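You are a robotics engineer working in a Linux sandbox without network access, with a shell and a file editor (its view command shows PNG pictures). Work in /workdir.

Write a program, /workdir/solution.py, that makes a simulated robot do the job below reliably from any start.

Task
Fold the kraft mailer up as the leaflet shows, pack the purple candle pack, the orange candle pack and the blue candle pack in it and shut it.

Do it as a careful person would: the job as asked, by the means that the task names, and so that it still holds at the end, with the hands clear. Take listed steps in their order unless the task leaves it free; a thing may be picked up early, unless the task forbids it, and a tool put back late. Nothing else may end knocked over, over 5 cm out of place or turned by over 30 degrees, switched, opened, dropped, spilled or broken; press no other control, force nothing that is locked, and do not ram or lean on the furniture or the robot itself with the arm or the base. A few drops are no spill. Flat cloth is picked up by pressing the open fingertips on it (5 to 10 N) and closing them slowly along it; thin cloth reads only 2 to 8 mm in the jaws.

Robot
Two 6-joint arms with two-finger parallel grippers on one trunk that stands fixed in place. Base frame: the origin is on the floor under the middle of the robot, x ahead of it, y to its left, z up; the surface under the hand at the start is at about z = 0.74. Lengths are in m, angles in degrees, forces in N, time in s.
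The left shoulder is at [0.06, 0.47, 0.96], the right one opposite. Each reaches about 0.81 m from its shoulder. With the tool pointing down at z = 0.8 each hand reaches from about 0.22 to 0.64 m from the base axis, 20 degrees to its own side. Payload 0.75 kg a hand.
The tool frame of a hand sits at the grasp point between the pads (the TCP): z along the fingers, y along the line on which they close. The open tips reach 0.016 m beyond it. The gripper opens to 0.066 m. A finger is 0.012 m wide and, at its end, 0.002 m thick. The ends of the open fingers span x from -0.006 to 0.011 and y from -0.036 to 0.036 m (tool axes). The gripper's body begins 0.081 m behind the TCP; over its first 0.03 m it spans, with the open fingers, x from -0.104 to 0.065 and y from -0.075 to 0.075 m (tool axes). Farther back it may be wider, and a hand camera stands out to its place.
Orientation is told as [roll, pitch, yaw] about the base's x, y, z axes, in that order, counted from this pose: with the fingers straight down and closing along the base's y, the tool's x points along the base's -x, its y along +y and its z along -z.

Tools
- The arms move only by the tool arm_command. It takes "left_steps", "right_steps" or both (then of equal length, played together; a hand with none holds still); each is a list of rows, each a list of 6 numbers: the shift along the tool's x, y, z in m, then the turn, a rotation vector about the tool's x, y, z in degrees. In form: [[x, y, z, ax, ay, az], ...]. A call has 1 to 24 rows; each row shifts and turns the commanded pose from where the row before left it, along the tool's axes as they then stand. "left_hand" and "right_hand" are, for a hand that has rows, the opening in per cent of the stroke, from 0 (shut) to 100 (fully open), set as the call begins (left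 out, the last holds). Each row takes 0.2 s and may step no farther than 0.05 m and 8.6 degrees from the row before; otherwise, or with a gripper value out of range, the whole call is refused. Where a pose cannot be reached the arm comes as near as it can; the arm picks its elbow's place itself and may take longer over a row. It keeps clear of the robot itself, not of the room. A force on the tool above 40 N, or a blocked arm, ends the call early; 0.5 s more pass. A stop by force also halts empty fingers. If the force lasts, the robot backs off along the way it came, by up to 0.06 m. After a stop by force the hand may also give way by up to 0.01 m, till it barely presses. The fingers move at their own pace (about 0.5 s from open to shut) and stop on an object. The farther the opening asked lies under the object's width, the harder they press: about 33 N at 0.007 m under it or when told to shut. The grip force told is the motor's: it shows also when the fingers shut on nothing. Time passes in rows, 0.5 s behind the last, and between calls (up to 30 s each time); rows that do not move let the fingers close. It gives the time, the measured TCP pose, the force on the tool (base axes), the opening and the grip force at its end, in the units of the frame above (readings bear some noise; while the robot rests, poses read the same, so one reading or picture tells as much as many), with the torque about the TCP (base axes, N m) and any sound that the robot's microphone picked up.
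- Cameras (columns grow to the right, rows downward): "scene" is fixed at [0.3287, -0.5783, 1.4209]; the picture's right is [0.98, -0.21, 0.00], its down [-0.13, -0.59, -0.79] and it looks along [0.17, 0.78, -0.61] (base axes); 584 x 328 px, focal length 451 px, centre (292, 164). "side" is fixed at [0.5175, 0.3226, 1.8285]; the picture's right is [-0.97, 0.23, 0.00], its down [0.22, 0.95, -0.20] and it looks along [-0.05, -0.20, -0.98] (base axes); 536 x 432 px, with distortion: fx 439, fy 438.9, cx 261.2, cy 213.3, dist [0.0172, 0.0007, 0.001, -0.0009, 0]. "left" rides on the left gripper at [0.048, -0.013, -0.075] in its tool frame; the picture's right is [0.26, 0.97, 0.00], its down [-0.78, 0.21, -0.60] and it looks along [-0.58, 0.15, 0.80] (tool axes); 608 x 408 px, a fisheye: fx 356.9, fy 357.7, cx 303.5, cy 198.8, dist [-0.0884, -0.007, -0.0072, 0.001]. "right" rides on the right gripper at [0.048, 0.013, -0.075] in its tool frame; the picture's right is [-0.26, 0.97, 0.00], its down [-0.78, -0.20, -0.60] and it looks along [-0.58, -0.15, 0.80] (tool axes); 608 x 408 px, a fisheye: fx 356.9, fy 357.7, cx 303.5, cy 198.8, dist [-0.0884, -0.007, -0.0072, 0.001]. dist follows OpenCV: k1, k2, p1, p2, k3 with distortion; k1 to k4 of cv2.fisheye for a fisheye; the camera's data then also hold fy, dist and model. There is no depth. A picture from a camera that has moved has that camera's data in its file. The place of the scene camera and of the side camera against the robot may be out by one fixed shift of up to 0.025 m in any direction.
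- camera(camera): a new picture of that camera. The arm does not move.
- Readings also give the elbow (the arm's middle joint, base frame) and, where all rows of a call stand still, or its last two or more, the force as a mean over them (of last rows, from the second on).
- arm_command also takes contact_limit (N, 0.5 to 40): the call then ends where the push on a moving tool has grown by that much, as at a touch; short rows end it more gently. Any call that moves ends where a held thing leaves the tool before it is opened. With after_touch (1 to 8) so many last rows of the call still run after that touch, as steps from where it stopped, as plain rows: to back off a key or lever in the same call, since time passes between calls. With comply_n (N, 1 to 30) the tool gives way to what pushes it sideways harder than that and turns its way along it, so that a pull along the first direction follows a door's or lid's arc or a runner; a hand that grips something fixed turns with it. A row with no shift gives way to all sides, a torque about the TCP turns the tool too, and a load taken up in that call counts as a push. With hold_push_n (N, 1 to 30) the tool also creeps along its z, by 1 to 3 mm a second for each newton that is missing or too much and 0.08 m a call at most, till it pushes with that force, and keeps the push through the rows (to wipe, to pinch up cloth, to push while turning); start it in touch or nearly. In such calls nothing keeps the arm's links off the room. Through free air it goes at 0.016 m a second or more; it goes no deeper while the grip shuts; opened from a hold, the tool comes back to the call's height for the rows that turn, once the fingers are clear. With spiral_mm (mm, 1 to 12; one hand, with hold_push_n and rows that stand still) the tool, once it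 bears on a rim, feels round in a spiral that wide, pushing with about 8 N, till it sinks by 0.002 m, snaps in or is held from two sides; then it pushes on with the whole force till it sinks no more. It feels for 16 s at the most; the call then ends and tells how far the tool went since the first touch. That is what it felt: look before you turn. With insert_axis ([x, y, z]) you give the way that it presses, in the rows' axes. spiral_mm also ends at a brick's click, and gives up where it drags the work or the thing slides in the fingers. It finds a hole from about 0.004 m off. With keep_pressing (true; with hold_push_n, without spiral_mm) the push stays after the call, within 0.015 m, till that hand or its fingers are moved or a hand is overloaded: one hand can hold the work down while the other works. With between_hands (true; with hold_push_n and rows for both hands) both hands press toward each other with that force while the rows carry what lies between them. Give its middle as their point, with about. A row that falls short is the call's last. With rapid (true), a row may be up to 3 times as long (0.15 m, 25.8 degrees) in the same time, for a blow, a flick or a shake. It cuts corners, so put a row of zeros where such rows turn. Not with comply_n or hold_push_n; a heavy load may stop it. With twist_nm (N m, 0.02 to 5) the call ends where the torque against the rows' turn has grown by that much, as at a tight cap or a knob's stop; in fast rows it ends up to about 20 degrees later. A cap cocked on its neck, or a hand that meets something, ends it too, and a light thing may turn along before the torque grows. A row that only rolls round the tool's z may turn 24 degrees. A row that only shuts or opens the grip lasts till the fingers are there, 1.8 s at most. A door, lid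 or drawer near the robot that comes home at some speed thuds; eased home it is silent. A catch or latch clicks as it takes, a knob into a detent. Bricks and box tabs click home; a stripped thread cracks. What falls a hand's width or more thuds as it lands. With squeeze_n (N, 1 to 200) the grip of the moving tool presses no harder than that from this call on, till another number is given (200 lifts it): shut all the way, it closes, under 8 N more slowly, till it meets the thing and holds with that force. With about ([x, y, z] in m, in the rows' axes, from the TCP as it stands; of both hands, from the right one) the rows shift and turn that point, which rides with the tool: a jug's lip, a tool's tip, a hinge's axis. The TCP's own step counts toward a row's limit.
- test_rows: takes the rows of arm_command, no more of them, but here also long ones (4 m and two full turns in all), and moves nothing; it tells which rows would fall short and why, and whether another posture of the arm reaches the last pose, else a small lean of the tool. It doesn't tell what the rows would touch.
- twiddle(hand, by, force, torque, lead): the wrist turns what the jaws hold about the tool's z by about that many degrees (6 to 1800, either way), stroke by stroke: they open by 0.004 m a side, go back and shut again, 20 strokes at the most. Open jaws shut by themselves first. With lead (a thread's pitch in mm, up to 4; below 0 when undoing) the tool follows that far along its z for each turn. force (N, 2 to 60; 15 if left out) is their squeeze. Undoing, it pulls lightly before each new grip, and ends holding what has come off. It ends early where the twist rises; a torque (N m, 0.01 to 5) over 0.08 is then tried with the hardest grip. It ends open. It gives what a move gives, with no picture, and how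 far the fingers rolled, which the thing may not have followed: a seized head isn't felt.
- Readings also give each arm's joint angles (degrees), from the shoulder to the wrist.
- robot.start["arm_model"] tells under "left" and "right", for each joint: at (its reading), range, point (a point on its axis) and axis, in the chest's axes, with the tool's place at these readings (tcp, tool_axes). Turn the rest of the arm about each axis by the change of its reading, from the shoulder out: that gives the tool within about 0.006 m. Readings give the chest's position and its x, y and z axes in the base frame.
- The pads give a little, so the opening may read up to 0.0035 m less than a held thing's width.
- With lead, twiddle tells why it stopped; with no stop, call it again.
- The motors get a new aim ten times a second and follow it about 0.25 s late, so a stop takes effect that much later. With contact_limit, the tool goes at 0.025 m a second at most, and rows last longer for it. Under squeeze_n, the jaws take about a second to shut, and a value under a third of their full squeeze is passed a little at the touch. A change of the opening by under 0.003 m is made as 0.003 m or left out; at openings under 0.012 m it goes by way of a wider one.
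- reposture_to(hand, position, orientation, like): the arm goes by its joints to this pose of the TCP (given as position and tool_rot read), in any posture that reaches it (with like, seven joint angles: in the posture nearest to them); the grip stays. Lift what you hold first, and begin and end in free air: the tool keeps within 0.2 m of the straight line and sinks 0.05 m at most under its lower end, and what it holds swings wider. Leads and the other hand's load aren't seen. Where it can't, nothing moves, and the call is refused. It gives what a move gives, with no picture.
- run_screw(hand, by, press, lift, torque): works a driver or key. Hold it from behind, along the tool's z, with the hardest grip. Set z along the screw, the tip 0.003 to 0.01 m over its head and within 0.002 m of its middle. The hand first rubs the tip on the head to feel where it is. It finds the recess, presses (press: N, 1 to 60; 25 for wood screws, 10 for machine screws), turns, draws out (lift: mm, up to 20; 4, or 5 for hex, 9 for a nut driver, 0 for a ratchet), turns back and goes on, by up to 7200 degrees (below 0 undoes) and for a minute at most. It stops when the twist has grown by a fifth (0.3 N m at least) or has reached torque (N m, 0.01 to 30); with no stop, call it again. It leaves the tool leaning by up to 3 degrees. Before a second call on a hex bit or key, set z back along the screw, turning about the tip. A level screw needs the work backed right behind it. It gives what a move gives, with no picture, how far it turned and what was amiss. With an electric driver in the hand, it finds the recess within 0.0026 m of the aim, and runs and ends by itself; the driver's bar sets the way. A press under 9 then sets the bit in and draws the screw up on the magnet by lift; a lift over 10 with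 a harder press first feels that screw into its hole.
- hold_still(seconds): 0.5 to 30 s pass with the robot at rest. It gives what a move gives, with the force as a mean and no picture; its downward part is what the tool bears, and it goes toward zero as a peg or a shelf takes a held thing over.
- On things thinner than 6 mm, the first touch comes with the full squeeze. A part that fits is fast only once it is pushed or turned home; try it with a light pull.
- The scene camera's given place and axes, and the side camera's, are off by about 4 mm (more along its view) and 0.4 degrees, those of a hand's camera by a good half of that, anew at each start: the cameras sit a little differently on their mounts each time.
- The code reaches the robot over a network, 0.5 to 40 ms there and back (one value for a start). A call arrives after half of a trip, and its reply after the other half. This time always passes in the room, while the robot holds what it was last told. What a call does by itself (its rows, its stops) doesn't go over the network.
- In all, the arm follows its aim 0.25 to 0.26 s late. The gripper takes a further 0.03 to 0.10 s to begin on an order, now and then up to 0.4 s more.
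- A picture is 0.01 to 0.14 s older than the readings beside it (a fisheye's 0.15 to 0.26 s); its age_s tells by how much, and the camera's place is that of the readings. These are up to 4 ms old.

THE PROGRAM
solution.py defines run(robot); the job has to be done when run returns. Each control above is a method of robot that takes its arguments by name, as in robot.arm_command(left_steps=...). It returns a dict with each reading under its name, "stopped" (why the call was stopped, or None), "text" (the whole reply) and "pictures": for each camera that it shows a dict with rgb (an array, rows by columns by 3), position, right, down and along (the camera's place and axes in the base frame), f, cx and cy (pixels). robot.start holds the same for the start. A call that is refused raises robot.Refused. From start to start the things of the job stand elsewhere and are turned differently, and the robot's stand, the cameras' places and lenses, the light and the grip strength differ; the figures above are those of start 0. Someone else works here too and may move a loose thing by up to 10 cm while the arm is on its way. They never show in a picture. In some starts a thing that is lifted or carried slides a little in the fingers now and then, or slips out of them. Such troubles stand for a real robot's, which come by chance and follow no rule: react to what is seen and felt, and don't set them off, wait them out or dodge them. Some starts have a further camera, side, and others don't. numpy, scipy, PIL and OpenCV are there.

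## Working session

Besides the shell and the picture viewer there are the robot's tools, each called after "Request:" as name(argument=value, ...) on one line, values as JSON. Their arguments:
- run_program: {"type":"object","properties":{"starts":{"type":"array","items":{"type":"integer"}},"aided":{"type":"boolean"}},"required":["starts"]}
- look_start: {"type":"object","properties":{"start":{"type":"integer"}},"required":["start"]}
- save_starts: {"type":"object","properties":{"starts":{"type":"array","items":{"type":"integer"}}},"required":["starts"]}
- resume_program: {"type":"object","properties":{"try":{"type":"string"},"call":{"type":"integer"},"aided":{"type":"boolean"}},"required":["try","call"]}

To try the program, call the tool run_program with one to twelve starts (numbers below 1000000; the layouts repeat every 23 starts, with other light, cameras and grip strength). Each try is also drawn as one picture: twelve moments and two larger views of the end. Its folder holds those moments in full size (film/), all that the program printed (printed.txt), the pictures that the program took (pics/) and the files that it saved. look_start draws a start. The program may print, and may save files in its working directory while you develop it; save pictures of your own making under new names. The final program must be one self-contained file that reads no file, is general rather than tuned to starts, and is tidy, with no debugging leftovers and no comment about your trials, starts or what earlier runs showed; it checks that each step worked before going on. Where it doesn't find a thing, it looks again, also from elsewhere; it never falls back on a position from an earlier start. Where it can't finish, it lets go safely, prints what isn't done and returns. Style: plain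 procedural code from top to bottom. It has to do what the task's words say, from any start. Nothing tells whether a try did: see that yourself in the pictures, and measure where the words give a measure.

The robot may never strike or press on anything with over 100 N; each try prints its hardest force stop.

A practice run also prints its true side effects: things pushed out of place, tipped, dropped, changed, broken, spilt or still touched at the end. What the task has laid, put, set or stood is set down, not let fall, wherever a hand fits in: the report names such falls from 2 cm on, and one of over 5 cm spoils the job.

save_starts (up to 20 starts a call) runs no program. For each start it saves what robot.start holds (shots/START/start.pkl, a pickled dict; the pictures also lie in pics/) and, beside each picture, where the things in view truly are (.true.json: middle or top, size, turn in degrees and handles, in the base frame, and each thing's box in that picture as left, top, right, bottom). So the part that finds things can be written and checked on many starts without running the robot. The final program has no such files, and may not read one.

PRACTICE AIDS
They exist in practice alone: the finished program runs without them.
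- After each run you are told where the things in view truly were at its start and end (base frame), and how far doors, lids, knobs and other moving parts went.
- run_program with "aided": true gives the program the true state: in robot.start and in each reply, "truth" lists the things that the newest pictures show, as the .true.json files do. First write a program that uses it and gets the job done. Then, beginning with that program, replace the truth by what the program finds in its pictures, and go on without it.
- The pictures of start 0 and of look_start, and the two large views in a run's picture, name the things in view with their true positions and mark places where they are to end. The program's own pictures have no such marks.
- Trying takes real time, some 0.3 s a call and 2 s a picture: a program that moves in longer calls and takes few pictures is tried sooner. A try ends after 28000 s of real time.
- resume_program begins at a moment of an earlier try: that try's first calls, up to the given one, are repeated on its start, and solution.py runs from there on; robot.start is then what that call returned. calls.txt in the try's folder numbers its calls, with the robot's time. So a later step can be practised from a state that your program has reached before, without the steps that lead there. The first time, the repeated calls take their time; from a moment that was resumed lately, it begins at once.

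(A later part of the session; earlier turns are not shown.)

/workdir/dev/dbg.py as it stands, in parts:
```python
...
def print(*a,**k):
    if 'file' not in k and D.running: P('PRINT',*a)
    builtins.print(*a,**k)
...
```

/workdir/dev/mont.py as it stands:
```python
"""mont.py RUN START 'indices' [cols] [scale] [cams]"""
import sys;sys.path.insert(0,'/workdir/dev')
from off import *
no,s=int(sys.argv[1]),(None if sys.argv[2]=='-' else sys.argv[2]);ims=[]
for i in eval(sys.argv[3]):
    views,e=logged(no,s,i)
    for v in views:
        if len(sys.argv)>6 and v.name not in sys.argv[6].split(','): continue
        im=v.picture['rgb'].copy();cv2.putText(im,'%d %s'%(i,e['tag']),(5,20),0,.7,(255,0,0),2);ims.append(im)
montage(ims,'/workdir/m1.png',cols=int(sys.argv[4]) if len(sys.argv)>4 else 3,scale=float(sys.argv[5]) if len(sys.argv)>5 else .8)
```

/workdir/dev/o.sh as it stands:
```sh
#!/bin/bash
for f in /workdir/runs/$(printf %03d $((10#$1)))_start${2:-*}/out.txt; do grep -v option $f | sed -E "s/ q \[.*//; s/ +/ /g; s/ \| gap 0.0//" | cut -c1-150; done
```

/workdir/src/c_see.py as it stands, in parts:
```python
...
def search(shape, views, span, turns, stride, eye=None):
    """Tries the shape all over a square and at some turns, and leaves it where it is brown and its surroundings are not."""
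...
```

```bash
cd /workdir && dev/o.sh 88 7 | tail -n +4 | cut -c1-170 | head -90
```

```text
#120 t210 MARK calibrated
#128 t218 [2] look (337 184 -109) d(-0 1 -0) E(1 0 -0) 690 0.98 
#134 t224 [3] look (337 183 -109) d(1 -0 0) E(0 -0 0) 412 0.95 
#146 t239 [4] look (442 249 -109) d(-25 28 -0) E(1 -1 0) 686 0.99 
#152 t246 [5] look (441 248 -109) d(1 -0 0) E(1 -2 0) 606 0.99 
#154 t250 pin r 125 -79 5 | err -0 -1 -0 | F -2 1 24
#159 t255 [6] look (442 249 -109) d(-1 1 -0) E(2 -1 0) 337 0.99 
#167 t265 in l -134 -79 4 | err -2 -1 1 | F -13 5 -4 | gap 30.3
#168 t269 arc l -116 -79 34 | err -7 -1 -1 | F -10 -3 10 | gap 29.9
#169 t270 arc l -110 -79 38 | err -6 -1 1 | F -9 -3 7 | gap 29.9
#181 t288 [7] LOOK (439 246 -108) d(4 -2 1) E(2 -1 -0) 660 1.00 Lfrea=31/32 1s
#189 t301 [8] look (438 246 -108) d(-1 -0 0) E(2 -0 -0) 636 0.98 
#190 t302 entered l -127 -88 21 | err -0 -1 3 | F -3 1 2 | gap 27.9
#198 t311 [9] look (415 237 -107) d(-0 3 0) E(1 -1 -1) 518 0.99 
#200 t315 pin r 140 -0 6 | err -0 -0 0 | F 6 1 25
#204 t327 [10] ~swung (410 240 -106) 
#217 t345 [11] LOOK (346 234 -102) d(1 0 0) E(1 0 -1) 691 0.98 fr=50/51 Lfrea=27/27 2s
#217 t345 MARK front
#223 t352 [12] look (345 234 -102) d(-0 -1 0) E(0 1 -1) 575 0.98 
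#226 t357 pin r 125 185 6 | err -0 1 0 | F -0 2 28
#233 t369 [13] look (344 234 -102) d(1 -1 -0) E(-1 -0 -1) 184 0.99 
#241 t379 in l -134 185 4 | err -3 1 2 | F -11 -1 3 | gap 29.2
#242 t382 arc l -119 183 35 | err -14 -1 -6 | F -11 -6 7 | gap 29.2
#243 t383 arc l -104 183 44 | err -12 -1 -2 | F -11 -11 12 | gap 29.6
#255 t402 [14] LOOK (344 232 -102) d(2 -0 -0) E(1 -1 0) 708 0.98 Lwi=31 1s
#261 t411 [15] look (344 233 -102) d(-1 -0 -0) E(1 0 0) 526 0.97 
#262 t413 entered l -127 172 25 | err -1 0 3 | F -4 16 -7 | gap 27.5
#270 t422 [16] look (394 239 -95) d(2 -4 -1) E(-0 -1 0) 415 0.99 
#272 t426 pin r 168 1 6 | err -0 1 0 | F 7 -3 25
#276 t443 [17] ~swung (386 243 -93) ba=135 li=8
#284 t454 [18] LOOK (390 241 -93) d(-2 -4 2) E(1 -0 -0) 364 0.80 ba=74/73 li=-2/1 Lwi=-3/-2 2s
#284 t454 MARK back
#290 t468 [19] look (390 241 -93) d(0 0 -0) E(1 -0 -0) 236 0.93 
#294 t476 creased l -84 9 35 | err -2 -1 -1 | F 1 10 17
#296 t486 [20] ~held (385 243 -93) ba=152 Lbaea=-44 Rbaea=-44
#303 t496 [21] LOOK (388 241 -92) d(0 -2 1) E(1 -0 -0) 297 0.72 ba=84/91 Lbaea=-11 Rbaea=-15/-21 2s
#308 t507 [22] look (387 242 -92) d(-0 -1 -0) E(0 -0 -0) 187 0.71 ba*=84/91 Lbaea*=-11/-21 Rbaea*=-15/-21 
#312 t515 creased l -84 6 31 | err -2 -4 -4 | F 3 9 16
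#314 t525 [23] ~held (383 243 -92) ba=156 Lbaea=-55 Rbaea=-57
#321 t537 [24] LOOK (387 241 -92) d(0 -0 1) E(2 -0 0) 365 0.96 ba=95/94 Lbaea=-31 Rbaea=-30/-31 2s
#328 t544 [25] look (385 238 -92) d(4 -2 -0) E(1 -2 -0) 429 0.97 
#330 t548 pin r 139 1 6 | err -1 1 0 | F 5 -0 29
#335 t558 [26] look (385 240 -92) d(-2 0 -0) E(1 -1 -0) 382 0.97 
#339 t566 creased l 51 -13 29 | err 1 -3 -5 | F 1 -3 17
#341 t575 [27] ~held (384 242 -93) fr=148 Lfrea=-28 Rfrea=-27
#349 t590 [28] LOOK (389 240 -93) d(-1 4 -1) E(2 -0 -0) 415 0.94 fr=88/88 Lfrea=-9 Rfrea=-12/-12 2s
#350 t593 MARK walls
#356 t597 [29] look (387 235 -93) d(5 -1 -0) E(1 -1 -0) 459 0.95 
#358 t602 pin r 92 1 6 | err 0 1 0 | F 10 -4 25
#364 t613 [30] look (387 236 -93) d(-0 -0 -0) E(1 -1 -0) 255 0.94 
#365 t618 ear l -85 54 22 | err -19 11 5 | F -11 4 -6
#367 t625 [31] ~held (369 230 -86) TILT3 ba=100 li=3 Lbaea=41 Lou=-7
#374 t634 [32] LOOK (361 224 -80) d(13 -24 13) E(1 -1 -0) 470 0.90 ba=95/94 Lbaea=-3 2s
#381 t648 [33] look (361 224 -81) d(0 -1 -0) E(0 -2 -1) 254 0.98 Lbaea*=-3/17 
#382 t653 ear l -69 46 24 | err -3 4 6 | F -6 -4 0
#384 t660 [34] ~held (357 227 -80) fr=98 ba=78 Lfrea=-3 Lbaea=166
#391 t671 [35] LOOK (361 225 -80) d(-1 0 1) E(1 -0 0) 424 0.93 ba=79/78 Lbaea=99 2s
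#396 t681 [36] look (361 227 -80) d(-1 0 -0) E(1 1 -0) 264 0.97 
#398 t684 nudge l -80 55 51 | err -0 1 1 | F 0 9 -6
#399 t684 [37] ~nudged (357 227 -80) ba=93
#406 t692 [38] LOOK (361 223 -80) d(3 -1 0) E(1 -2 0) 387 0.94 ba=93/92 Lbaea=95 1s
#411 t704 [39] look (361 225 -80) d(-2 1 -0) E(2 -0 -0) 365 0.96 Lfrea*=-9/-1 
#414 t710 ear l -138 -114 54 | err -68 -60 14 | F 1 4 1 | gap 7.1
#415 t710 [40] ~held (357 227 -80) 
#422 t718 [41] LOOK (361 225 -80) d(1 -1 0) E(1 -1 -0) 364 0.95 fr=86/86 Lfrea=1 2s
#427 t729 [42] look (361 226 -80) d(-1 0 0) E(1 0 -0) 402 0.97 
#430 t735 ear l -140 -106 40 | err -70 -53 1 | F -1 1 2 | gap 6.8
#431 t735 [43] ~held (357 227 -80) 
#438 t743 [44] LOOK (361 225 -80) d(1 -0 -0) E(1 -1 -0) 365 0.95 fr=86/86 Lfrea=2 2s
#443 t754 [45] look (361 226 -80) d(-1 0 0) E(1 1 -0) 401 0.97 
#446 t760 ear l -139 -106 38 | err -69 -52 -2 | F -1 1 1 | gap 6.5
#447 t760 [46] ~held (357 227 -80) 
#454 t768 [47] LOOK (361 225 -80) d(1 -0 0) E(1 -1 -0) 364 0.95 fr=86/86 Lfrea=2 2s
#454 t768 FAILED Trouble('folding in a front ear did not work') achieve:1874 < fold_side:1977 < do_job:2046 < guarded:2169
#454 t768 real 1044
```

```bash
cd /workdir && grep -h '!!' runs/08[68]_start*/out.txt | sed -E 's/^#[0-9]+ t[0-9]+ +!! //; s/[0-9]+(\.[0-9]+)?/N/g' | cut -c1-260 | sort | uniq -c | sort -rn | head -30
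```

```text
     42 arm_command stopped in row N (left hand): the held thing left the tool; the commanded pose is now the measured one ['stopped in row N (left hand): the held thing left the tool; the commanded pose is now the measured one']
     30 arm_command None ['heard: click, click']
      2 reposture_to stopped (left hand): the held thing left the tool; the commanded pose is now the measured one ['stopped (left hand): the held thing left the tool; the commanded pose is now the measured one']
      2 arm_command stopped in row N (right hand): the held thing left the tool; the commanded pose is now the measured one ['stopped in row N (right hand): the held thing left the tool; the commanded pose is now the measured one']
      1 reposture_to stopped (right hand): the force on the tool passed its limit at N N (the readings are from after the stop); the commanded pose is now the measured one ['stopped (right hand): the force on the tool passed its limit at N N (the readings are from aft
      1 arm_command stopped in row N (left hand): the force on the tool passed its limit at N N (the readings are from after the stop); the commanded pose is now the measured one ['stopped in row N (left hand): the force on the tool passed its limit at N N (the readin
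      1 arm_command None ['the left forearm leant on something, up to N N']
```

```bash
cd /workdir && grep -E '^#(40[6-9]|41[0-9]|42[0-9]|430) ' runs/088_start7/out.txt | cut -c1-200; sed -n '405,416p' runs/088_start7/calls.txt | cut -c1-220; grep -h -B6 -A6 -E 'reposture_to stopped|passed its limit|leant' runs/08[68]_start*/out.txt | grep -v option | cut -c1-190
```

```text
#406 t692 [38] LOOK  (361 223 -80) d(3 -1 0) E(1 -2 0) 387 0.94 ba=93/92 Lbaea=95 1s
#406 t692   option (12, 225, 1) card 1 arm -inf
#406 t692   option (12, 225, -1) card 2 arm -inf
#406 t692   option (12, 270, 1) card 1 arm -inf
#406 t692   option (12, 270, -1) card 1 arm -inf
#406 t692   option (12, 180, 1) card 1 arm -inf
#406 t692   option (12, 180, -1) card 1 arm -inf
#406 t692   option (6, 225, 1) card 2 arm -inf
#406 t692   option (6, 225, -1) card 2 arm -inf
#406 t692   option (6, 270, 1) card 1 arm -inf
#406 t692   option (6, 270, -1) card 1 arm -inf
#406 t692   option (6, 180, 1) card 1 arm 0
#406 t692   option (6, 180, -1) card 1 arm -inf
#406 t692   option (20, 225, 1) card 4 arm -inf
#406 t692   option (20, 225, -1) card 6 arm -inf
#406 t692   option (20, 270, 1) card 1 arm -inf
#406 t692   option (20, 270, -1) card 1 arm -inf
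#406 t692   option (20, 180, 1) card 1 arm -inf
#406 t692   option (20, 180, -1) card 2 arm -inf
#411 t704 [39] look  (361 225 -80) d(-2 1 -0) E(2 -0 -0) 365 0.96 Lfrea*=-9/-1 
#414 t710 ear l -138 -114 54 | err -68 -60 14 | F 1 4 1 | gap 7.1 q [ -34 -5 153 171 -28 -126
#415 t710 [40] ~held (357 227 -80)  
#422 t718 [41] LOOK  (361 225 -80) d(1 -1 0) E(1 -1 -0) 364 0.95 fr=86/86 Lfrea=1 2s
#422 t718   option (12, 225, 1) card 1 arm -inf
#422 t718   option (12, 225, -1) card 1 arm -inf
#422 t718   option (12, 270, 1) card 1 arm -inf
#422 t718   option (12, 270, -1) card 1 arm -inf
#422 t718   option (12, 180, 1) card 1 arm -inf
#422 t718   option (12, 180, -1) card 1 arm 3
#422 t718   option (6, 225, 1) card 2 arm 0
#422 t718   option (6, 225, -1) card 2 arm -inf
#422 t718   option (6, 270, 1) card 1 arm -inf
#422 t718   option (6, 270, -1) card 2 arm -inf
#422 t718   option (6, 180, 1) card 1 arm 2
#422 t718   option (20, 225, 1) card 3 arm -inf
#422 t718   option (20, 225, -1) card 5 arm -inf
#422 t718   option (20, 270, 1) card 1 arm -inf
#422 t718   option (20, 270, -1) card 1 arm -inf
#422 t718   option (20, 180, 1) card 2 arm -inf
#422 t718   option (20, 180, -1) card 2 arm -inf
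#427 t729 [42] look  (361 226 -80) d(-1 0 0) E(1 0 -0) 402 0.97  
#430 t735 ear l -140 -106 40 | err -70 -53 1 | F -1 1 2 | gap 6.8 q [ -32 -1 152 170 -25 -122
405 692.5 s camera
406 692.5 s camera
407 702.5 s arm_command
408 703.2 s reposture_to
409 704.2 s hold_still
410 704.2 s camera
411 704.2 s camera
412 705.5 s arm_command
413 706.4 s arm_command
414 709.9 s hold_still
415 709.9 s camera
416 712.0 s arm_command
#1005 t1539 [107] look  (403 161 -94) d(-1 -0 0) E(1 0 0) 166 0.93 Rwi*=93/103 Rto*=92/82 Rin*=88/98 
#1007 t1541   !! arm_command stopped in row 13 (left hand): the held thing left the tool; the commanded pose is now the measured one ['stopped in row 13 (left hand): the held thing left the 
#1008 t1545   !! reposture_to stopped (left hand): the held thing left the tool; the commanded pose is now the measured one ['stopped (left hand): the held thing left the tool; the commanded
#1010 t1556 twisted l -6 39 170 | err 4 -5 -0 | F -1 -4 8 | gap 6.4 q [ -38 34 135 2 -87 94
#1017 t1568 [108] LOOK  (411 156 -95) d(4 8 -1) E(2 -1 0) 130 0.84 li=1/1 tu=52 Rwi*=93/104 Rto*=92/82 Rin*=88/98 1s
#1017 t1568 MARK tuck
--
#126 t199 [1] rack (365 -88 -89) (368 -90 -89) 97 0.91
#126 t199 MARK calibrated
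#133 t204 [2] look  (424 270 -55) d(-0 0 0) E(-0 0 1) 859 1.00  
#140 t212 [3] look  (423 270 -55) d(-1 -1 0) E(-1 0 1) 683 1.00  
#153 t226 [4] look  (417 213 -61) d(5 -4 -6) E(1 0 1) 946 0.99  
#161 t237 [5] look  (418 213 -61) d(0 0 0) E(1 -0 1) 715 0.99  
#166 t242   !! arm_command stopped in row 4 (left hand): the force on the tool passed its limit at 40 N (the readings are from after the stop); the commanded pose is now the measured one ['s
#166 t244 PRINT Trouble with placing the blank: the arm was stopped: stopped in row 4 (left hand): the force on the tool passed its limit at 40 N (the readings are from after the stop); the 
#177 t253 [6] look  (419 245 -64) d(-27 17 -3) E(0 -0 1) 873 1.00  
#184 t260 [7] look  (419 245 -64) d(0 0 -0) E(0 -0 1) 731 1.00  
#197 t274 [8] look  (418 304 -72) d(13 -4 -8) E(0 0 1) 909 1.00  
#204 t281 [9] look  (418 303 -72) d(0 0 -0) E(0 0 1) 737 1.00  
#218 t296 [10] look  (418 240 -78) d(7 -0 -6) E(0 0 0) 904 0.99  
#225 t302 [11] look  (419 240 -78) d(0 0 0) E(1 -0 0) 719 0.99  
--
#985 t1574 [104] look  (402 158 -95) d(-2 1 -0) E(1 2 -2) 225 0.97  
#987 t1577   !! arm_command stopped in row 11 (left hand): the held thing left the tool; the commanded pose is now the measured one ['stopped in row 11 (left hand): the held thing left the t
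#990 t1586   !! arm_command stopped in row 1 (left hand): the held thing left the tool; the commanded pose is now the measured one ['stopped in row 1 (left hand): the held thing left the too
#992 t1588   !! arm_command stopped in row 1 (left hand): the held thing left the tool; the commanded pose is now the measured one ['stopped in row 1 (left hand): the held thing left the too
#994 t1595 twisted l -8 44 175 | err 2 -2 4 | F -1 -5 6 | gap 8.1 q [ -37 34 134 3 -86 95
#998 t1605   !! reposture_to stopped (right hand): the force on the tool passed its limit at 40 N (the readings are from after the stop); the commanded pose is now the measured one ['stopped
#1001 t1606 [105] LOOK  (406 146 -94) d(11 5 1) E(-0 1 -1) 278 0.89 li=2/1 tu=32 Rwi*=93/104 1s
--
#416 t595   !! arm_command None ['the left forearm leant on something, up to 12 N']
#422 t610 [29] look  (395 241 -93) d(0 0 -0) E(2 2 -0) 559 0.97  
#426 t619 creased l -84 7 34 | err -2 -3 -2 | F 0 8 18 | gap 0.0 q [ -9 38 96 -26 72 54
#428 t628 [30] ~held (389 242 -93)  ba=151 Lbaea=-38 Rbaea=-38
#436 t640 [31] LOOK  (392 240 -93) d(1 -3 1) E(1 1 -1) 646 0.98 ba=90/90 Lbaea=-17 Rbaea=-17/-18 3s
#444 t648 [32] look  (391 237 -93) d(3 -1 -0) E(0 1 -0) 722 0.98  
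--
#1035 t1526 [102] look  (404 162 -94) d(-2 -1 -0) E(-1 3 -1) 345 0.95  
#1037 t1528   !! arm_command stopped in row 12 (left hand): the held thing left the tool; the commanded pose is now the measured one ['stopped in row 12 (left hand): the held thing left the 
#1038 t1532   !! reposture_to stopped (left hand): the held thing left the tool; the commanded pose is now the measured one ['stopped (left hand): the held thing left the tool; the commanded
#1040 t1542 twisted l -8 42 170 | err 2 -9 -1 | F -1 -5 9 | gap 7.9 q [ -37 32 136 4 -83 92
#1048 t1552 [103] LOOK  (407 159 -94) d(3 3 0) E(-0 2 -0) 479 0.96 li=2/1 tu=46 Rwi*=96/102 2s
#1048 t1552 MARK tuck
```

```bash
cd /workdir && for f in runs/08[68]_start*/out.txt; do echo "== $f"; grep -v option $f | sed -n '/MARK back/,/MARK ears/p' | grep -E 'LOOK|held|Trouble|FAILED|ear l' | sed -E 's/^#[0-9]+ t[0-9]+ (\[[0-9]+\] )?//; s/ q \[.*//; s/ +/ /g; s/ \| gap.*//; s/LOOK \([^)]*\) d\([^)]*\) E\([^)]*\)/L/; s/ [0-9]+s$//; s/~held \([^)]*\)/h/; s/ear l [-0-9 ]+\| err/e/' | tr '\n' ';' | cut -c1-700; echo; done
```

```text
== runs/086_start0/out.txt
h ba=149 li=-4 Lbaea=-29 Rbaea=-29 Rwi=-18;L 624 0.94 ba=88/88 Lbaea=-12 Rbaea=-12/-13 Rwi*=0/-6;h fr=149 Lfrea=-32 Rfrea=-42 Rwi=-6;L 561 0.74 fr=89/89 Lfrea=-5 Rfrea=-22/-22 Rwi*=0/-6;e -21 9 3 | F -12 -3 1;h TILT4 ba=98 li=7 Lbaea=34 Lwi=-10 Rwi=-6 Rou=4;L 465 0.79 ba=86/88 Lbaea=32 Rwi*=0/-6;e -2 2 4 | F -3 -5 5;h ba=72 Lbaea=162;L 546 0.96 ba=71/72 Lbaea=98 Rwi*=0/-6;L 494 0.91 ba=87/88 Lbaea=96 Rwi*=0/-6;e -1 -0 1 | F 0 1 -4;h Lfrea=4 Rwi=-6;L 556 0.92 fr=89/89 Lfrea=5 Rwi*=0/-6; !! arm_command stopped in row 1 (left hand): the held thing left the tool; the commanded pose is now the measured one ['stopped in row 1 (left hand): the held thing left the tool; the commanded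 pose is now the

== runs/086_start14/out.txt
h ba=150 Lbaea=-34 Rbaea=-34;L 262 0.92 ba=89/89 Lbaea=-15 Lwi*=10/-2 Rbaea=-17/-16;h fr=147 Lfrea=-28 Rfrea=-26;L 269 0.88 fr=87/88 Lfrea=-3 Lwi*=10/-2 Rfrea=-11/-12;e -2 3 4 | F -3 3 -3;h ba=72 Lbaea=161;L 304 0.93 ba=72/72 Lbaea=95 Lwi*=10/-2;L 363 0.94 ba=88/89 Lbaea=91 Lwi*=10/-0;e -1 -0 2 | F -1 -1 -0;h Lfrea=172 Lbaea=96;L 268 0.93 fr=87/88 Lfrea=96 Lwi*=10/-0;

== runs/086_start18/out.txt
h ba=150 Lbaea=-36 Rbaea=-36;L 627 0.95 ba=89/89 Lbaea=-16 Rbaea=-17/-17;h fr=150 Lfrea=-33 Rfrea=-34;L 659 0.92 fr=88/89 Lfrea=-6 Rfrea=-17/-17;e -2 1 3 | F -2 -5 -2;h ba=74 Lbaea=166;L 578 0.94 ba=73/74 Lbaea=97;L 593 0.91 ba=90/90 Lbaea=97;e -0 -2 2 | F 1 1 -4;h Lfrea=4;L 735 0.89 fr=89/89 Lfrea=2;e -0 -3 1 | F -2 -2 -1;h fr=84 Lfrea=172;L 713 0.93 fr=89/89 Lfrea=99;

== runs/086_start2/out.txt
h ba=151 Lbaea=-36 Rbaea=-36;L 634 0.96 ba=90/89 Lbaea=-15 Rbaea=-16/-17;h fr=147 Lfrea=-26 Rfrea=-25;L 722 0.95 fr=87/87 Lfrea=-4 Rfrea=-11/-11;e -2 3 6 | F -2 -5 2;h ba=71 Lbaea=163;L 599 0.96 ba=70/71 Lbaea=96;L 577 0.94 ba=90/90 Lbaea=97;e 0 -3 3 | F -2 -3 0;h fr=82 Lfrea=172;L 638 0.95 fr=87/87 Lfrea=98;

== runs/086_start5/out.txt
h ba=149 li=-4 Lbaea=-33 Rbaea=-33 Rwi=-18;L 460 0.96 ba=86/88 Lbaea=-12 Rbaea=-14/-15 Rwi*=0/-6;h ba=152 li=-4 Lbaea=-45 Rbaea=-45 Rwi=-24;PRINT Trouble with creasing the back wall: the left arm cannot follow a move.;L 665 0.95 ba=90/91 Lbaea=-22/-23 Rbaea=-19/-23 Rwi*=0/-11;PRINT Trouble with creasing the front wall: the left hand finds no room to work.;L 662 0.95 fr=52/51 Lfrea=26/27 Rfrea=-0/0 Rwi*=0/-11;h fr=146 Lfrea=-23 Rfrea=-36 Rbaea=-23 Rwi=-11;L 465 0.98 fr=87/86 Lfrea=-3 Rfrea=-18/-19 Rwi*=0/-11;e -1 2 5 | F -1 -1 -0;h ba=75 Lbaea=165 Rbaea=-23;L 537 0.96 ba=74/75 Lbaea=99 Rwi*=0/-11;L 486 0.95 ba=91/91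 Lbaea=98 Rwi*=0/-11;e -1 -1 2 | F -1 0 -0;h Lfrea=172 Rbaea=-23 Rwi=-11;L 503

== runs/086_start9/out.txt
h ba=147 li=-6 Lbaea=-26 Rbaea=-26 Rwi=-12;L 297 0.99 ba=86/87 Lbaea=-9 Rbaea=-13/-12;h ba=151 li=-7 Lbaea=-39 Rbaea=-39 Rwi=-18;PRINT Trouble with creasing the back wall: the left arm cannot follow a move.;L 496 0.96 ba=89/89 Lbaea=-16/-19 Rbaea=-17/-19 Rwi*=0/-6;h fr=146 Lfrea=-23 Rfrea=-34 Rwi=-6;L 295 0.89 fr=86/87 Lfrea=-3 Rfrea=-17/-17 Rwi*=0/-6;e -0 4 4 | F -2 -4 2;h ba=73 Lbaea=168;L 332 0.97 ba=72/73 Lbaea=100 Rwi*=0/-6;L 337 0.91 ba=90/90 Lbaea=96 Lwi*=-5/1 Rwi*=0/-6;e -1 -4 1 | F -3 -1 -0;h Lfrea=172 Rwi=-6;L 318 0.92 fr=87/87 Lfrea=97 Lwi*=-5/1 Rwi*=0/-6;

== runs/088_start0/out.txt
h ba=149 li=-4 Lbaea=-30 Rbaea=-30 Rwi=-18;L 581 0.94 ba=88/88 Lbaea=-12 Rbaea=-12/-14 Rwi*=0/-7;h fr=147 Lfrea=-28 Rfrea=-40 Rwi=-7;L 746 0.89 fr=88/88 Lfrea=-7 Rfrea=-20/-20 Rwi*=0/-7;e -0 2 3 | F -2 -3 2;h ba=73 Lfrea=-4 Lbaea=166;L 567 0.90 ba=72/73 Lbaea=99 Rwi*=0/-7;L 582 0.88 ba=88/88 Lbaea=100 Rwi*=0/-7;e -0 -2 2 | F -2 -1 -5;h Lfrea=5 Rwi=-7;LOOK FAILED (395 234 -93) d(0 0 -0) E(-11 6 6) 467 0.59 fr=88/88 Lfrea=95/4 Rwi*=0/-7;LOOK FAILED (395 234 -93) d(0 0 -0) E(-11 6 6) 900 0.60 fr=88/88 Lfrea=95/4 Rwi*=0/-7;LOOK FAILED (395 234 -93) d(0 0 -0) E(-11 6 6) 1400 0.62 fr=88/88 Lfrea=95/4 Rwi*=0/-7;FAILED Trouble('the mailer does not look as it should') look:1068 < achieve:1872 < fold_

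== runs/088_start1/out.txt
h ba=150 Lbaea=-33 Rbaea=-33;L 395 0.96 ba=89/89 Lbaea=-14 Rbaea=-16/-15;h fr=147 Lfrea=-26 Rfrea=-25;L 452 0.94 fr=88/88 Lfrea=-5 Rfrea=-11/-11;e -2 1 3 | F -2 -3 0;h ba=73 Lbaea=164;L 497 0.94 ba=69/73 Lbaea=100;L 424 0.93 ba=88/89 Lbaea=95;e 0 1 2 | F 1 3 -6;h fr=81 Lfrea=172;L 418 0.94 fr=84/84 Lfrea=97;L 448 0.92 fr=88/88 Lfrea=98;

== runs/088_start10/out.txt
h ba=150 Lbaea=-36 Rbaea=-36;L 406 0.97 ba=90/89 Lbaea=-21 Rbaea=-15/-17;h fr=146 Lfrea=-22 Rfrea=-24;L 435 0.93 fr=86/86 Lfrea=-3 Rfrea=-10/-11;e -0 2 4 | F -1 -3 -1;h ba=73 Lbaea=164;L 416 0.99 ba=73/73 Lbaea=101;L 424 0.95 ba=90/90 Lbaea=99;e 0 -1 1 | F -2 -1 -0;h fr=89 Lfrea=172;L 420 0.94 fr=86/86 Lfrea=98;

== runs/088_start11/out.txt
h ba=148 Lbaea=-29 Rbaea=-29;L 300 0.93 ba=90/88 Lbaea=-15 Lwi*=-10/-1 Rbaea=-15/-13;h fr=146 Lfrea=-25 Rfrea=-23;L 294 0.88 fr=87/87 Lfrea=-3 Lwi*=-10/-1 Rfrea=-10/-10;e -1 2 3 | F -2 -3 0;h ba=71 Lbaea=162;L 328 0.96 ba=71/71 Lbaea=96 Lwi*=-10/-1;L 426 0.93 ba=63/65 Lbaea=95 Lwi*=-10/-37;PRINT Trouble with righting the back wall: the left hand finds no room to work.;L 621 0.88 ba=64/65 Lbaea=95/96 Lwi*=-10/-37;PRINT Trouble with righting the back wall: the left hand finds no room to work.;L 629 0.90 ba=65/66 Lbaea=95/96 Lwi*=-10/-37;FAILED Trouble('righting the back wall did not work') achieve:1874 < fold_side:1978 < do_job:2046 < guarded:2169;

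== runs/088_start12/out.txt
h ba=151 Lbaea=-39 Rbaea=-39;L 716 0.96 ba=91/90 Lbaea=-17 Rbaea=-17/-18;h fr=148 Lfrea=-28 Rfrea=-27;L 794 0.94 fr=87/88 Lfrea=-4 Rfrea=-12/-12;e -4 6 6 | F -5 3 -3;h fr=92 ba=72 Lbaea=168;L 683 0.97 ba=72/72 Lbaea=100;L 695 0.96 ba=90/90 Lbaea=99;e 0 -1 2 | F -2 1 -4;h Lfrea=5;L 740 0.92 fr=88/88 Lfrea=4;e -1 -2 1 | F -3 -0 -0;h fr=83 Lfrea=172;L 699 0.92 fr=88/88 Lfrea=97;

== runs/088_start13/out.txt
h ba=151 Lbaea=-38 Rbaea=-38;L 280 0.97 ba=90/89 Lbaea=-18 Rbaea=-20/-17;h fr=145 Lfrea=-22 Rfrea=-22;L 288 0.91 fr=86/86 Lfrea=-4 Rfrea=-11/-10;e 0 2 4 | F -2 -3 -1;h ba=74 Lbaea=164;L 319 0.99 ba=75/74 Lbaea=96;L 372 0.97 ba=90/90 Lbaea=95;e -0 -0 3 | F 0 2 -4;h Lfrea=172;L 384 0.97 fr=86/86 Lfrea=97;

== runs/088_start2/out.txt
h ba=150 Lbaea=-35 Rbaea=-35;L 651 0.96 ba=90/89 Lbaea=-15 Rbaea=-15/-16;h fr=148 Lfrea=-29 Rfrea=-28;L 759 0.96 fr=88/88 Lfrea=-4 Rfrea=-13/-13;e -2 2 4 | F -2 -4 1;h ba=71 Lbaea=163;L 589 0.97 ba=70/71 Lbaea=97;L 582 0.96 ba=89/89 Lbaea=97;e -1 1 3 | F 0 2 -0;h fr=78 Lfrea=172;L 640 0.95 fr=81/81 Lfrea=98;L 561 0.90 fr=89/88 Lfrea=98;

== runs/088_start3/out.txt
h ba=151 Lbaea=-38 Rbaea=-38;L 646 0.98 ba=90/90 Lbaea=-17 Rbaea=-17/-18;h fr=147 Lfrea=-26 Rfrea=-25;L 732 0.95 fr=87/87 Lfrea=-2 Rfrea=-11/-11;e -3 2 3 | F -2 -2 -3;h ba=72 Lbaea=161;L 706 0.98 ba=72/72 Lbaea=95;L 656 0.97 ba=89/90 Lbaea=93;e -2 -1 0 | F -2 -2 0;h Lfrea=172;L 627 0.97 fr=88/88 Lfrea=96;

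== runs/088_start4/out.txt
h ba=152 Lbaea=-42 Rbaea=-42;L 636 0.94 ba=86/90 Lbaea=-16 Rbaea=-13/-20;h ba=156 Lbaea=-56 Rbaea=-57;L 557 0.99 ba=92/94 Lbaea=-27 Rbaea=-28/-31;h fr=145 Lfrea=-22 Rfrea=-22;L 603 0.96 fr=87/86 Lfrea=-4 Rfrea=-10/-10;e -2 3 6 | F -4 2 -2;h ba=78 Lbaea=164;L 612 0.91 ba=77/78 Lbaea=99;L 543 0.94 ba=86/92 Lbaea=94;e -1 -1 1 | F -2 0 -0;h fr=77 ba=92 Lfrea=172;L 608 0.92 fr=82/81 ba*=86/92 Lfrea=101;L 563 0.85 fr=88/87 ba*=86/92 Lfrea=97;

== runs/088_start6/out.txt
h ba=152 Lbaea=-45 Rbaea=-45;L 606 0.90 ba=91/91 Lbaea=-20 Rbaea=-20/-21;h fr=148 Lfrea=-28 Rfrea=-28;L 593 0.90 fr=88/88 Lfrea=-3 Rfrea=-13/-13;e -4 3 5 | F -2 0 -4;h ba=74 Lbaea=161;L 634 0.95 ba=74/74 Lbaea=98;L 559 0.89 ba=91/91 Lbaea=92;e -1 2 3 | F 0 0 0;h fr=78 Lfrea=172;L 552 0.92 fr=80/80 Lfrea=100;L 565 0.90 fr=89/88 Lfrea=97;

== runs/088_start7/out.txt
h ba=152 Lbaea=-44 Rbaea=-44;L 297 0.72 ba=84/91 Lbaea=-11 Rbaea=-15/-21;h ba=156 Lbaea=-55 Rbaea=-57;L 365 0.96 ba=95/94 Lbaea=-31 Rbaea=-30/-31;h fr=148 Lfrea=-28 Rfrea=-27;L 415 0.94 fr=88/88 Lfrea=-9 Rfrea=-12/-12;e -19 11 5 | F -11 4 -6;h TILT3 ba=100 li=3 Lbaea=41 Lou=-7;L 470 0.90 ba=95/94 Lbaea=-3;e -3 4 6 | F -6 -4 0;h fr=98 ba=78 Lfrea=-3 Lbaea=166;L 424 0.93 ba=79/78 Lbaea=99;L 387 0.94 ba=93/92 Lbaea=95;e -68 -60 14 | F 1 4 1;h ;L 364 0.95 fr=86/86 Lfrea=1;e -70 -53 1 | F -1 1 2;h ;L 365 0.95 fr=86/86 Lfrea=2;e -69 -52 -2 | F -1 1 1;h ;L 364 0.95 fr=86/86 Lfrea=2;FAILED Trouble('folding in a front ear did not work') achieve:1874 < fold_side:1977 < do_job:2046 < guarded:2169;

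== runs/088_start8/out.txt
h ba=153 Lbaea=-48 Rbaea=-48;L 310 0.96 ba=91/91 Lbaea=-22 Rbaea=-23/-23;h fr=148 Lfrea=-30 Rfrea=-28;L 308 0.94 fr=88/88 Lfrea=-3 Rfrea=-13/-13;e -3 4 7 | F -3 1 0;h ba=75 Lbaea=163;L 326 0.97 ba=75/75 Lbaea=96;L 369 0.96 ba=91/92 Lbaea=96;e -1 -1 2 | F -1 1 0;h fr=81 Lfrea=172;L 338 0.94 fr=86/86 Lfrea=96;
```

```bash
cd /workdir && cat > /tmp/ear.py <<'E'
import glob,re
for f in sorted(glob.glob('/workdir/runs/08[68]_start*/out.txt')):
    L=open(f).read().split('\n');best=None
    for i,l in enumerate(L):
        m=re.search(r'option \((12|6|20), (225|270|180), (-?1)\) card (\S+) arm (\S+)',l)
        if m:
            s=min(float(m[4]),float(m[5]))
            if best is None or s>best[0]: best=(s,m[1],m[2],m[3],m[4],m[5])
        elif ' ear l' in l and best:
            nx=[x for x in L[i+1:i+4] if 'held' in x]
            pre=[x for x in L[i-4:i] if 'look' in x]
            print(f[14:-8],best,l.split('ear l')[1].split('| F')[0],l.split('q [')[1],re.findall(r'\[\d+\]|Lfrea=-?\d+',nx[0]) if nx else '', re.findall(r'E\(.*?\)',pre[-1]) if pre else '', '!!' if any('!!' in x for x in L[i-3:i]) else '');best=None
E
python3 /tmp/ear.py
```

```text
086_start0 (2.0, '6', '225', '1', '2', '3')  -71 -54 41 | err -1 -0 1   -36 11 134 -0 29 46 ['[53]', 'Lfrea=4'] ['E(0 2 -0)'] 
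086_start0 (2.0, '12', '180', '1', '2', '6')  -70 -54 42 | err -0 -0 2   -20 12 136 -40 30 -79 ['[56]', 'Lfrea=172'] ['E(-0 1 1)'] !!
086_start0 (5.0, '20', '225', '-1', '5', '11')  -70 -53 40 | err 0 1 0   -23 38 88 160 -65 83 ['[72]', 'Lfrea=172'] ['E(1 -0 -1)'] 
086_start14 (2.0, '6', '225', '1', '2', '5')  -71 -54 41 | err -1 -0 2   -14 13 134 -36 35 -67 ['[42]', 'Lfrea=172'] ['E(2 -1 0)'] 
086_start14 (6.0, '20', '225', '-1', '6', '11')  -69 -52 42 | err 1 2 2   -23 38 87 160 -65 83 ['[58]', 'Lfrea=172'] ['E(0 -0 -0)'] 
086_start18 (3.0, '12', '225', '-1', '3', '3')  -70 -55 42 | err -0 -2 2   -26 10 136 -11 23 -104 ['[36]', 'Lfrea=4'] ['E(1 1 0)'] 
086_start18 (6.0, '20', '225', '-1', '6', '22')  -71 -56 42 | err -0 -3 1   -20 11 137 -37 18 -69 ['[39]', 'Lfrea=172'] ['E(1 1 1)'] 
086_start18 (5.0, '20', '225', '-1', '5', '11')  -67 -51 42 | err 3 2 2   -23 39 86 160 -66 83 ['[57]', 'Lfrea=172'] ['E(1 1 -1)'] 
086_start2 (4.0, '20', '225', '-1', '5', '4')  -70 -56 43 | err 0 -3 3   -24 9 140 -34 15 -79 ['[36]', 'Lfrea=172'] ['E(-2 0 1)'] 
086_start2 (6.0, '20', '225', '-1', '6', '20')  -70 -53 43 | err 0 1 2   -23 39 86 -19 66 -96 ['[52]', 'Lfrea=172'] ['E(-1 2 -1)'] 
086_start5 (5.0, '20', '225', '-1', '5', '6')  -72 -55 42 | err -1 -1 2   -23 10 140 -37 14 -77 ['[53]', 'Lfrea=172'] ['E(0 0 -0)'] 
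086_start5 (5.0, '20', '225', '-1', '5', '11')  -71 -52 42 | err -1 2 2   -23 39 86 160 -66 83 ['[72]', 'Lfrea=172'] ['E(0 -1 0)'] 
086_start9 (4.0, '20', '225', '-1', '5', '4')  -71 -57 41 | err -1 -4 1   -22 9 142 -38 14 -75 ['[45]', 'Lfrea=172'] ['E(3 -0 1)'] 
086_start9 (5.0, '20', '225', '-1', '5', '19')  -69 -51 43 | err 2 2 3   -23 39 85 -19 67 -97 ['[61]', 'Lfrea=172'] ['E(0 -1 -1)'] 
088_start0 (3.0, '12', '225', '-1', '3', '8')  -70 -56 42 | err -0 -2 2   -27 11 135 -11 23 -105 ['[50]', 'Lfrea=5'] ['E(1 1 0)'] 
088_start1 (2.0, '12', '225', '-1', '2', '9')  -70 -53 42 | err 0 1 2   -26 11 135 -12 23 -102 ['[46]', 'Lfrea=172'] ['E(0 0 -0)'] 
088_start1 (6.0, '20', '225', '-1', '6', '20')  -70 -51 42 | err 0 2 2   -23 39 86 -19 66 -97 ['[65]', 'Lfrea=172'] ['E(1 -2 -0)'] 
088_start10 (2.0, '20', '180', '1', '2', '14')  -70 -54 40 | err 0 -1 1   -18 14 133 -37 33 106 ['[46]', 'Lfrea=172'] ['E(1 2 -1)'] 
088_start10 (6.0, '20', '225', '-1', '6', '20')  -70 -50 42 | err 1 3 1   -24 39 85 -19 67 -97 ['[62]', 'Lfrea=172'] ['E(-1 -1 0)'] 
088_start12 (2.0, '12', '225', '-1', '2', '5')  -70 -54 42 | err 0 -1 2   -27 10 136 -10 23 -106 ['[44]', 'Lfrea=5'] ['E(1 1 -0)'] 
088_start12 (5.0, '20', '225', '-1', '5', '20')  -71 -55 41 | err -1 -2 1   -21 11 138 -37 17 -71 ['[47]', 'Lfrea=172'] ['E(1 1 -0)'] 
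088_start12 (6.0, '20', '225', '-1', '6', '20')  -69 -52 43 | err 1 1 2   -23 39 85 -19 67 -97 ['[63]', 'Lfrea=172'] ['E(0 1 0)'] 
088_start13 (2.0, '20', '180', '1', '2', '12')  -70 -53 42 | err -0 -0 3   -18 13 134 -38 33 105 ['[44]', 'Lfrea=172'] ['E(1 0 -0)'] 
088_start13 (6.0, '20', '225', '-1', '6', '11')  -69 -51 41 | err 1 2 1   -23 38 88 160 -65 83 ['[60]', 'Lfrea=172'] ['E(0 0 0)'] 
088_start2 (3.0, '12', '225', '-1', '3', '9')  -71 -52 43 | err -1 1 3   -26 10 136 -11 23 -103 ['[36]', 'Lfrea=172'] ['E(-2 1 -0)'] 
088_start2 (5.0, '20', '225', '-1', '5', '20')  -72 -52 43 | err -1 2 3   -23 39 86 -19 66 -96 ['[55]', 'Lfrea=172'] ['E(-1 1 0)'] 
088_start3 (4.0, '20', '225', '-1', '5', '4')  -72 -54 41 | err -2 -1 0   -22 9 141 -37 15 -75 ['[44]', 'Lfrea=172'] ['E(1 3 -0)'] 
088_start3 (6.0, '20', '225', '-1', '6', '20')  -69 -50 42 | err 1 3 2   -23 38 87 -19 66 -97 ['[60]', 'Lfrea=172'] ['E(0 1 1)'] 
088_start4 (2.0, '12', '225', '-1', '2', '6')  -71 -54 41 | err -1 -1 1   -27 11 136 -10 23 -106 ['[47]', 'Lfrea=172'] ['E(1 -1 0)'] 
088_start4 (6.0, '20', '225', '-1', '6', '11')  -69 -51 42 | err 2 3 2   -23 38 87 161 -65 83 ['[66]', 'Lfrea=172'] ['E(0 -0 -0)'] 
088_start6 (2.0, '12', '225', '-1', '2', '7')  -71 -52 43 | err -1 2 3   -26 10 136 -11 23 -105 ['[34]', 'Lfrea=172'] ['E(-0 0 0)'] 
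088_start6 (5.0, '20', '225', '-1', '5', '12')  -69 -53 44 | err 1 0 3   -24 37 88 160 -65 83 ['[53]', 'Lfrea=172'] ['E(-0 0 -1)'] 
088_start7 (0.0, '6', '180', '1', '1', '0')  -138 -114 54 | err -68 -60 14   -34 -5 153 171 -28 -126 ['[40]'] ['E(2 -0 -0)'] 
088_start7 (1.0, '12', '180', '-1', '1', '3')  -140 -106 40 | err -70 -53 1   -32 -1 152 170 -25 -122 ['[43]'] ['E(1 0 -0)'] 
088_start7 (1.0, '12', '180', '-1', '1', '3')  -139 -106 38 | err -69 -52 -2   -32 -0 152 169 -24 -122 ['[46]'] ['E(1 1 -0)'] 
088_start8 (2.0, '12', '225', '-1', '2', '9')  -71 -54 42 | err -1 -1 2   -26 11 136 -12 23 -103 ['[44]', 'Lfrea=172'] ['E(0 1 -0)'] 
088_start8 (5.0, '20', '225', '-1', '5', '11')  -69 -52 42 | err 1 2 2   -23 38 86 160 -66 83 ['[60]', 'Lfrea=172'] ['E(-1 1 1)'] 
```

```bash
cd /workdir && for x in "86 0 53" "86 18 36" "88 0 50" "88 12 44" "88 2 36"; do set -- $x; echo "== $x"; dev/o.sh $1 $2 | grep -B3 -A1 -F "[$3] ~held" | cut -c1-130; done; python3 dev/mont.py 88 12 '[43,44,45,46]' 3 0.7 left
```

```text
== 86 0 53
#586 t777 [51] LOOK (373 225 -82) d(1 -1 -0) E(-0 0 0) 494 0.91 ba=87/88 Lbaea=96 Rwi*=0/-6 2s
#592 t786 [52] look (373 227 -82) d(-2 1 -0) E(0 2 -0) 512 0.94 Rwi*=0/-6 
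#595 t795 ear l -71 -54 41 | err -1 -0 1 | F 0 1 -4 | gap 6.2
#596 t795 [53] ~held (387 224 -87) Lfrea=4 Rwi=-6
#604 t804 [54] LOOK (384 227 -87) d(2 11 -5) E(0 -0 1) 556 0.92 fr=89/89 Lfrea=5 Rwi*=0/-6 2s
== 86 18 36
#427 t621 [34] LOOK (390 242 -93) d(0 -1 0) E(-1 2 0) 593 0.91 ba=90/90 Lbaea=97 1s
#434 t634 [35] look (392 241 -93) d(1 2 -0) E(1 1 0) 486 0.88 
#437 t642 ear l -70 -55 42 | err -0 -2 2 | F 1 1 -4 | gap 6.3
#438 t642 [36] ~held (409 228 -99) Lfrea=4
#446 t652 [37] LOOK (404 237 -99) d(3 13 -6) E(1 2 1) 735 0.89 fr=89/89 Lfrea=2 2s
== 88 0 50
#573 t808 [48] LOOK (395 233 -93) d(0 -1 0) E(1 0 0) 582 0.88 ba=88/88 Lbaea=100 Rwi*=0/-7 2s
#580 t820 [49] look (395 234 -93) d(-1 -0 -0) E(1 1 0) 472 0.88 Rwi*=0/-7 
#583 t829 ear l -70 -56 42 | err -0 -2 2 | F -2 -1 -5 | gap 6.4
#584 t829 [50] ~held (409 224 -99) Lfrea=5 Rwi=-7
#592 t839 [51] LOOK FAILED (395 234 -93) d(0 0 -0) E(-11 6 6) 467 0.59 fr=88/88 Lfrea=95/4 Rwi*=0/-7 3s
== 88 12 44
#513 t759 [42] LOOK (391 236 -92) d(2 -1 0) E(2 -0 -0) 695 0.96 ba=90/90 Lbaea=99 2s
#520 t772 [43] look (390 236 -92) d(-1 -1 0) E(1 1 -0) 533 0.96 
#523 t781 ear l -70 -54 42 | err 0 -1 2 | F -2 1 -4 | gap 6.1
#524 t781 [44] ~held (393 232 -98) Lfrea=5
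#532 t791 [45] LOOK (402 231 -98) d(5 12 -6) E(1 1 -0) 740 0.92 fr=88/88 Lfrea=4 3s
== 88 2 36
#457 t710 [34] LOOK (390 235 -94) d(1 -1 0) E(-2 1 -0) 582 0.96 ba=89/89 Lbaea=97 2s
#464 t723 [35] look (389 235 -94) d(1 -0 0) E(-2 1 -0) 487 0.97 
#467 t732 ear l -71 -52 43 | err -1 1 3 | F 0 2 -0 | gap 7.3
#468 t732 [36] ~held (394 228 -97) fr=78 Lfrea=172
#476 t742 [37] LOOK (397 233 -97) d(1 7 -3) E(-1 0 0) 640 0.95 fr=81/81 Lfrea=98 3s
```

View /workdir/m1.png

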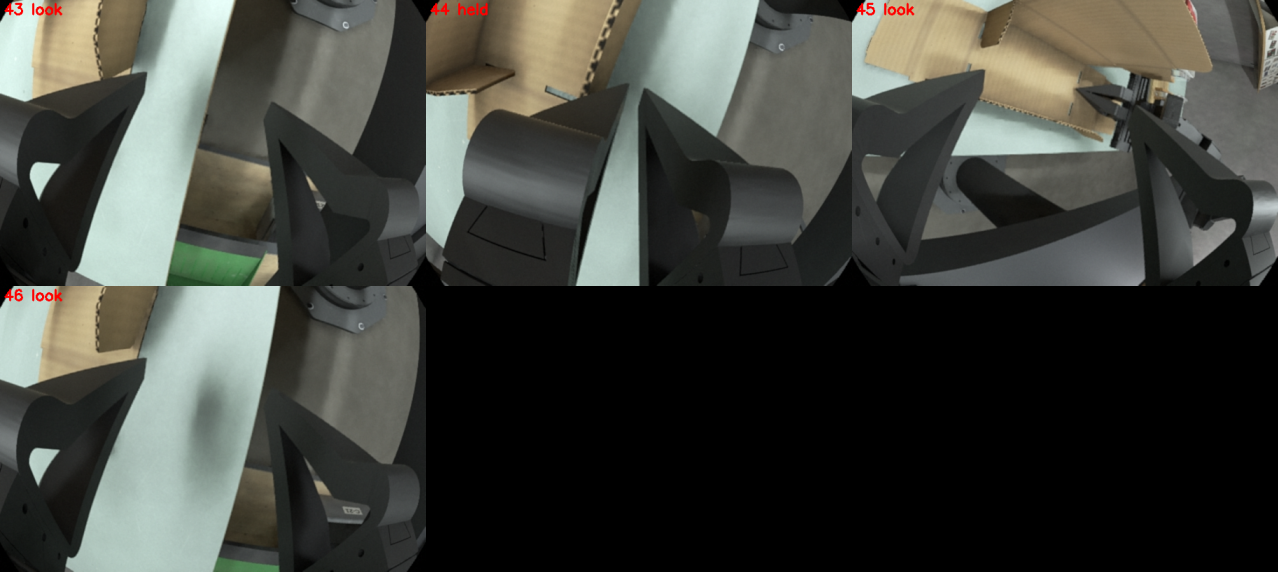

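```bash
cd /workdir && sed -n '/MARK walls/,$p' runs/088_start11/out.txt | cut -c1-170 | head -40; grep -l -E 'has moved|not where' runs/08[68]_start*/out.txt; grep -h -E 'look.*d\((-?[0-9]{2,3} -?[0-9]+|-?[0-9]+ -?[0-9]{2,3}) ' runs/088_start*/out.txt | wc -l
```

```text
#415 t681 MARK walls
#415 t681   option ((80, 0), 44, -113) card 2 arm 6
#415 t681   option ((80, 0), 51, -100) card 4 arm 5
#415 t681   option ((92, 0), 44, -113) card 8 arm 8
#415 t681   option ((92, 0), 51, -100) card 8 arm 8
#421 t686 [34] look  (393 237 -93) d(5 -2 -0) E(-0 1 -0) 327 0.85 Lwi*=-10/-1 
#423 t690 pin r 92 -0 7 | err -0 -0 1 | F 14 -6 29 | gap 0.0 q [ 61 60 60 15 17 -19
#423 t690   option (50, 212) card -4 arm 18
#423 t690   option (54, 204) card -4 arm 18
#428 t700 [35] look  (392 241 -93) d(-3 -0 -0) E(-0 4 -0) 140 0.90 Lwi*=-10/-1 
#429 t705 ear l -67 46 22 | err -1 2 3 | F -2 -3 0 | gap 0.0 q [ -0 34 126 -97 50 156
#431 t713 [36] ~held (380 237 -93)  ba=71 Lbaea=162
#438 t721 [37] LOOK  (393 241 -93) d(-1 0 0) E(0 3 -0) 328 0.96 ba=71/71 Lbaea=96 Lwi*=-10/-1 2s
#438 t721   option (-80, 58, 146, 270) card -5 arm 9
#438 t721   option (-80, 58, 136, 270) card -2 arm 1
#444 t734 [38] look  (399 239 -94) d(2 6 -1) E(4 1 0) 213 0.70 ba*=71/59 li*=3/-3 Lwi*=-10/-46 Rbaea*=-15/-9 
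#446 t738 nudge l -95 60 53 | err -15 6 4 | F -6 13 1 | gap 0.0 q [ -1 57 66 -38 102 143
#447 t738 [39] ~nudged (382 238 -94)  ba=82 li=-6 Lwi=-72 Rbaea=-10
#454 t748 [40] LOOK  (402 240 -100) d(-1 3 -6) E(-4 3 -0) 426 0.93 ba=63/65 Lbaea=95 Lwi*=-10/-37 1s
#454 t748   option (-80, 58, 146, 270) card -5 arm -inf
#454 t748   option (-80, 58, 136, 270) card -5 arm -inf
#454 t748 PRINT Trouble with righting the back wall: the left hand finds no room to work.
#464 t760 [41] LOOK  (404 239 -100) d(0 2 0) E(-2 2 0) 621 0.88 ba=64/65 Lbaea=95/96 Lwi*=-10/-37 2s
#464 t760   option ((80, 0), 44, -113) card 5 arm 6
#464 t760   option ((80, 0), 44, -100) card 8 arm 4
#464 t760   option ((80, 0), 36, -113) card 8 arm 2
#464 t760   option ((80, 0), 36, -100) card 8 arm -inf
#464 t760   option ((80, 0), 51, -100) card 8 arm 6
#464 t760   option ((92, 0), 44, -113) card 8 arm 9
#470 t768 [42] look  (405 238 -100) d(1 1 0) E(-1 1 0) 446 0.88 Lwi*=-10/-37 
#473 t773 pin r 91 1 7 | err -1 1 1 | F 1 1 29 | gap 0.0 q [ 61 61 59 17 17 -21
#473 t773   option (-80, 58, 146, 270) card -5 arm -inf
#473 t773   option (-80, 58, 136, 270) card -4 arm -inf
#473 t773 PRINT Trouble with righting the back wall: the left hand finds no room to work.
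#483 t783 [43] LOOK  (405 240 -100) d(-1 0 0) E(-1 3 0) 629 0.90 ba=65/66 Lbaea=95/96 Lwi*=-10/-37 2s
#483 t783 FAILED Trouble('righting the back wall did not work') achieve:1874 < fold_side:1978 < do_job:2046 < guarded:2169
#483 t783 real 987
runs/086_start14/out.txt
runs/086_start18/out.txt
runs/086_start9/out.txt
48
```

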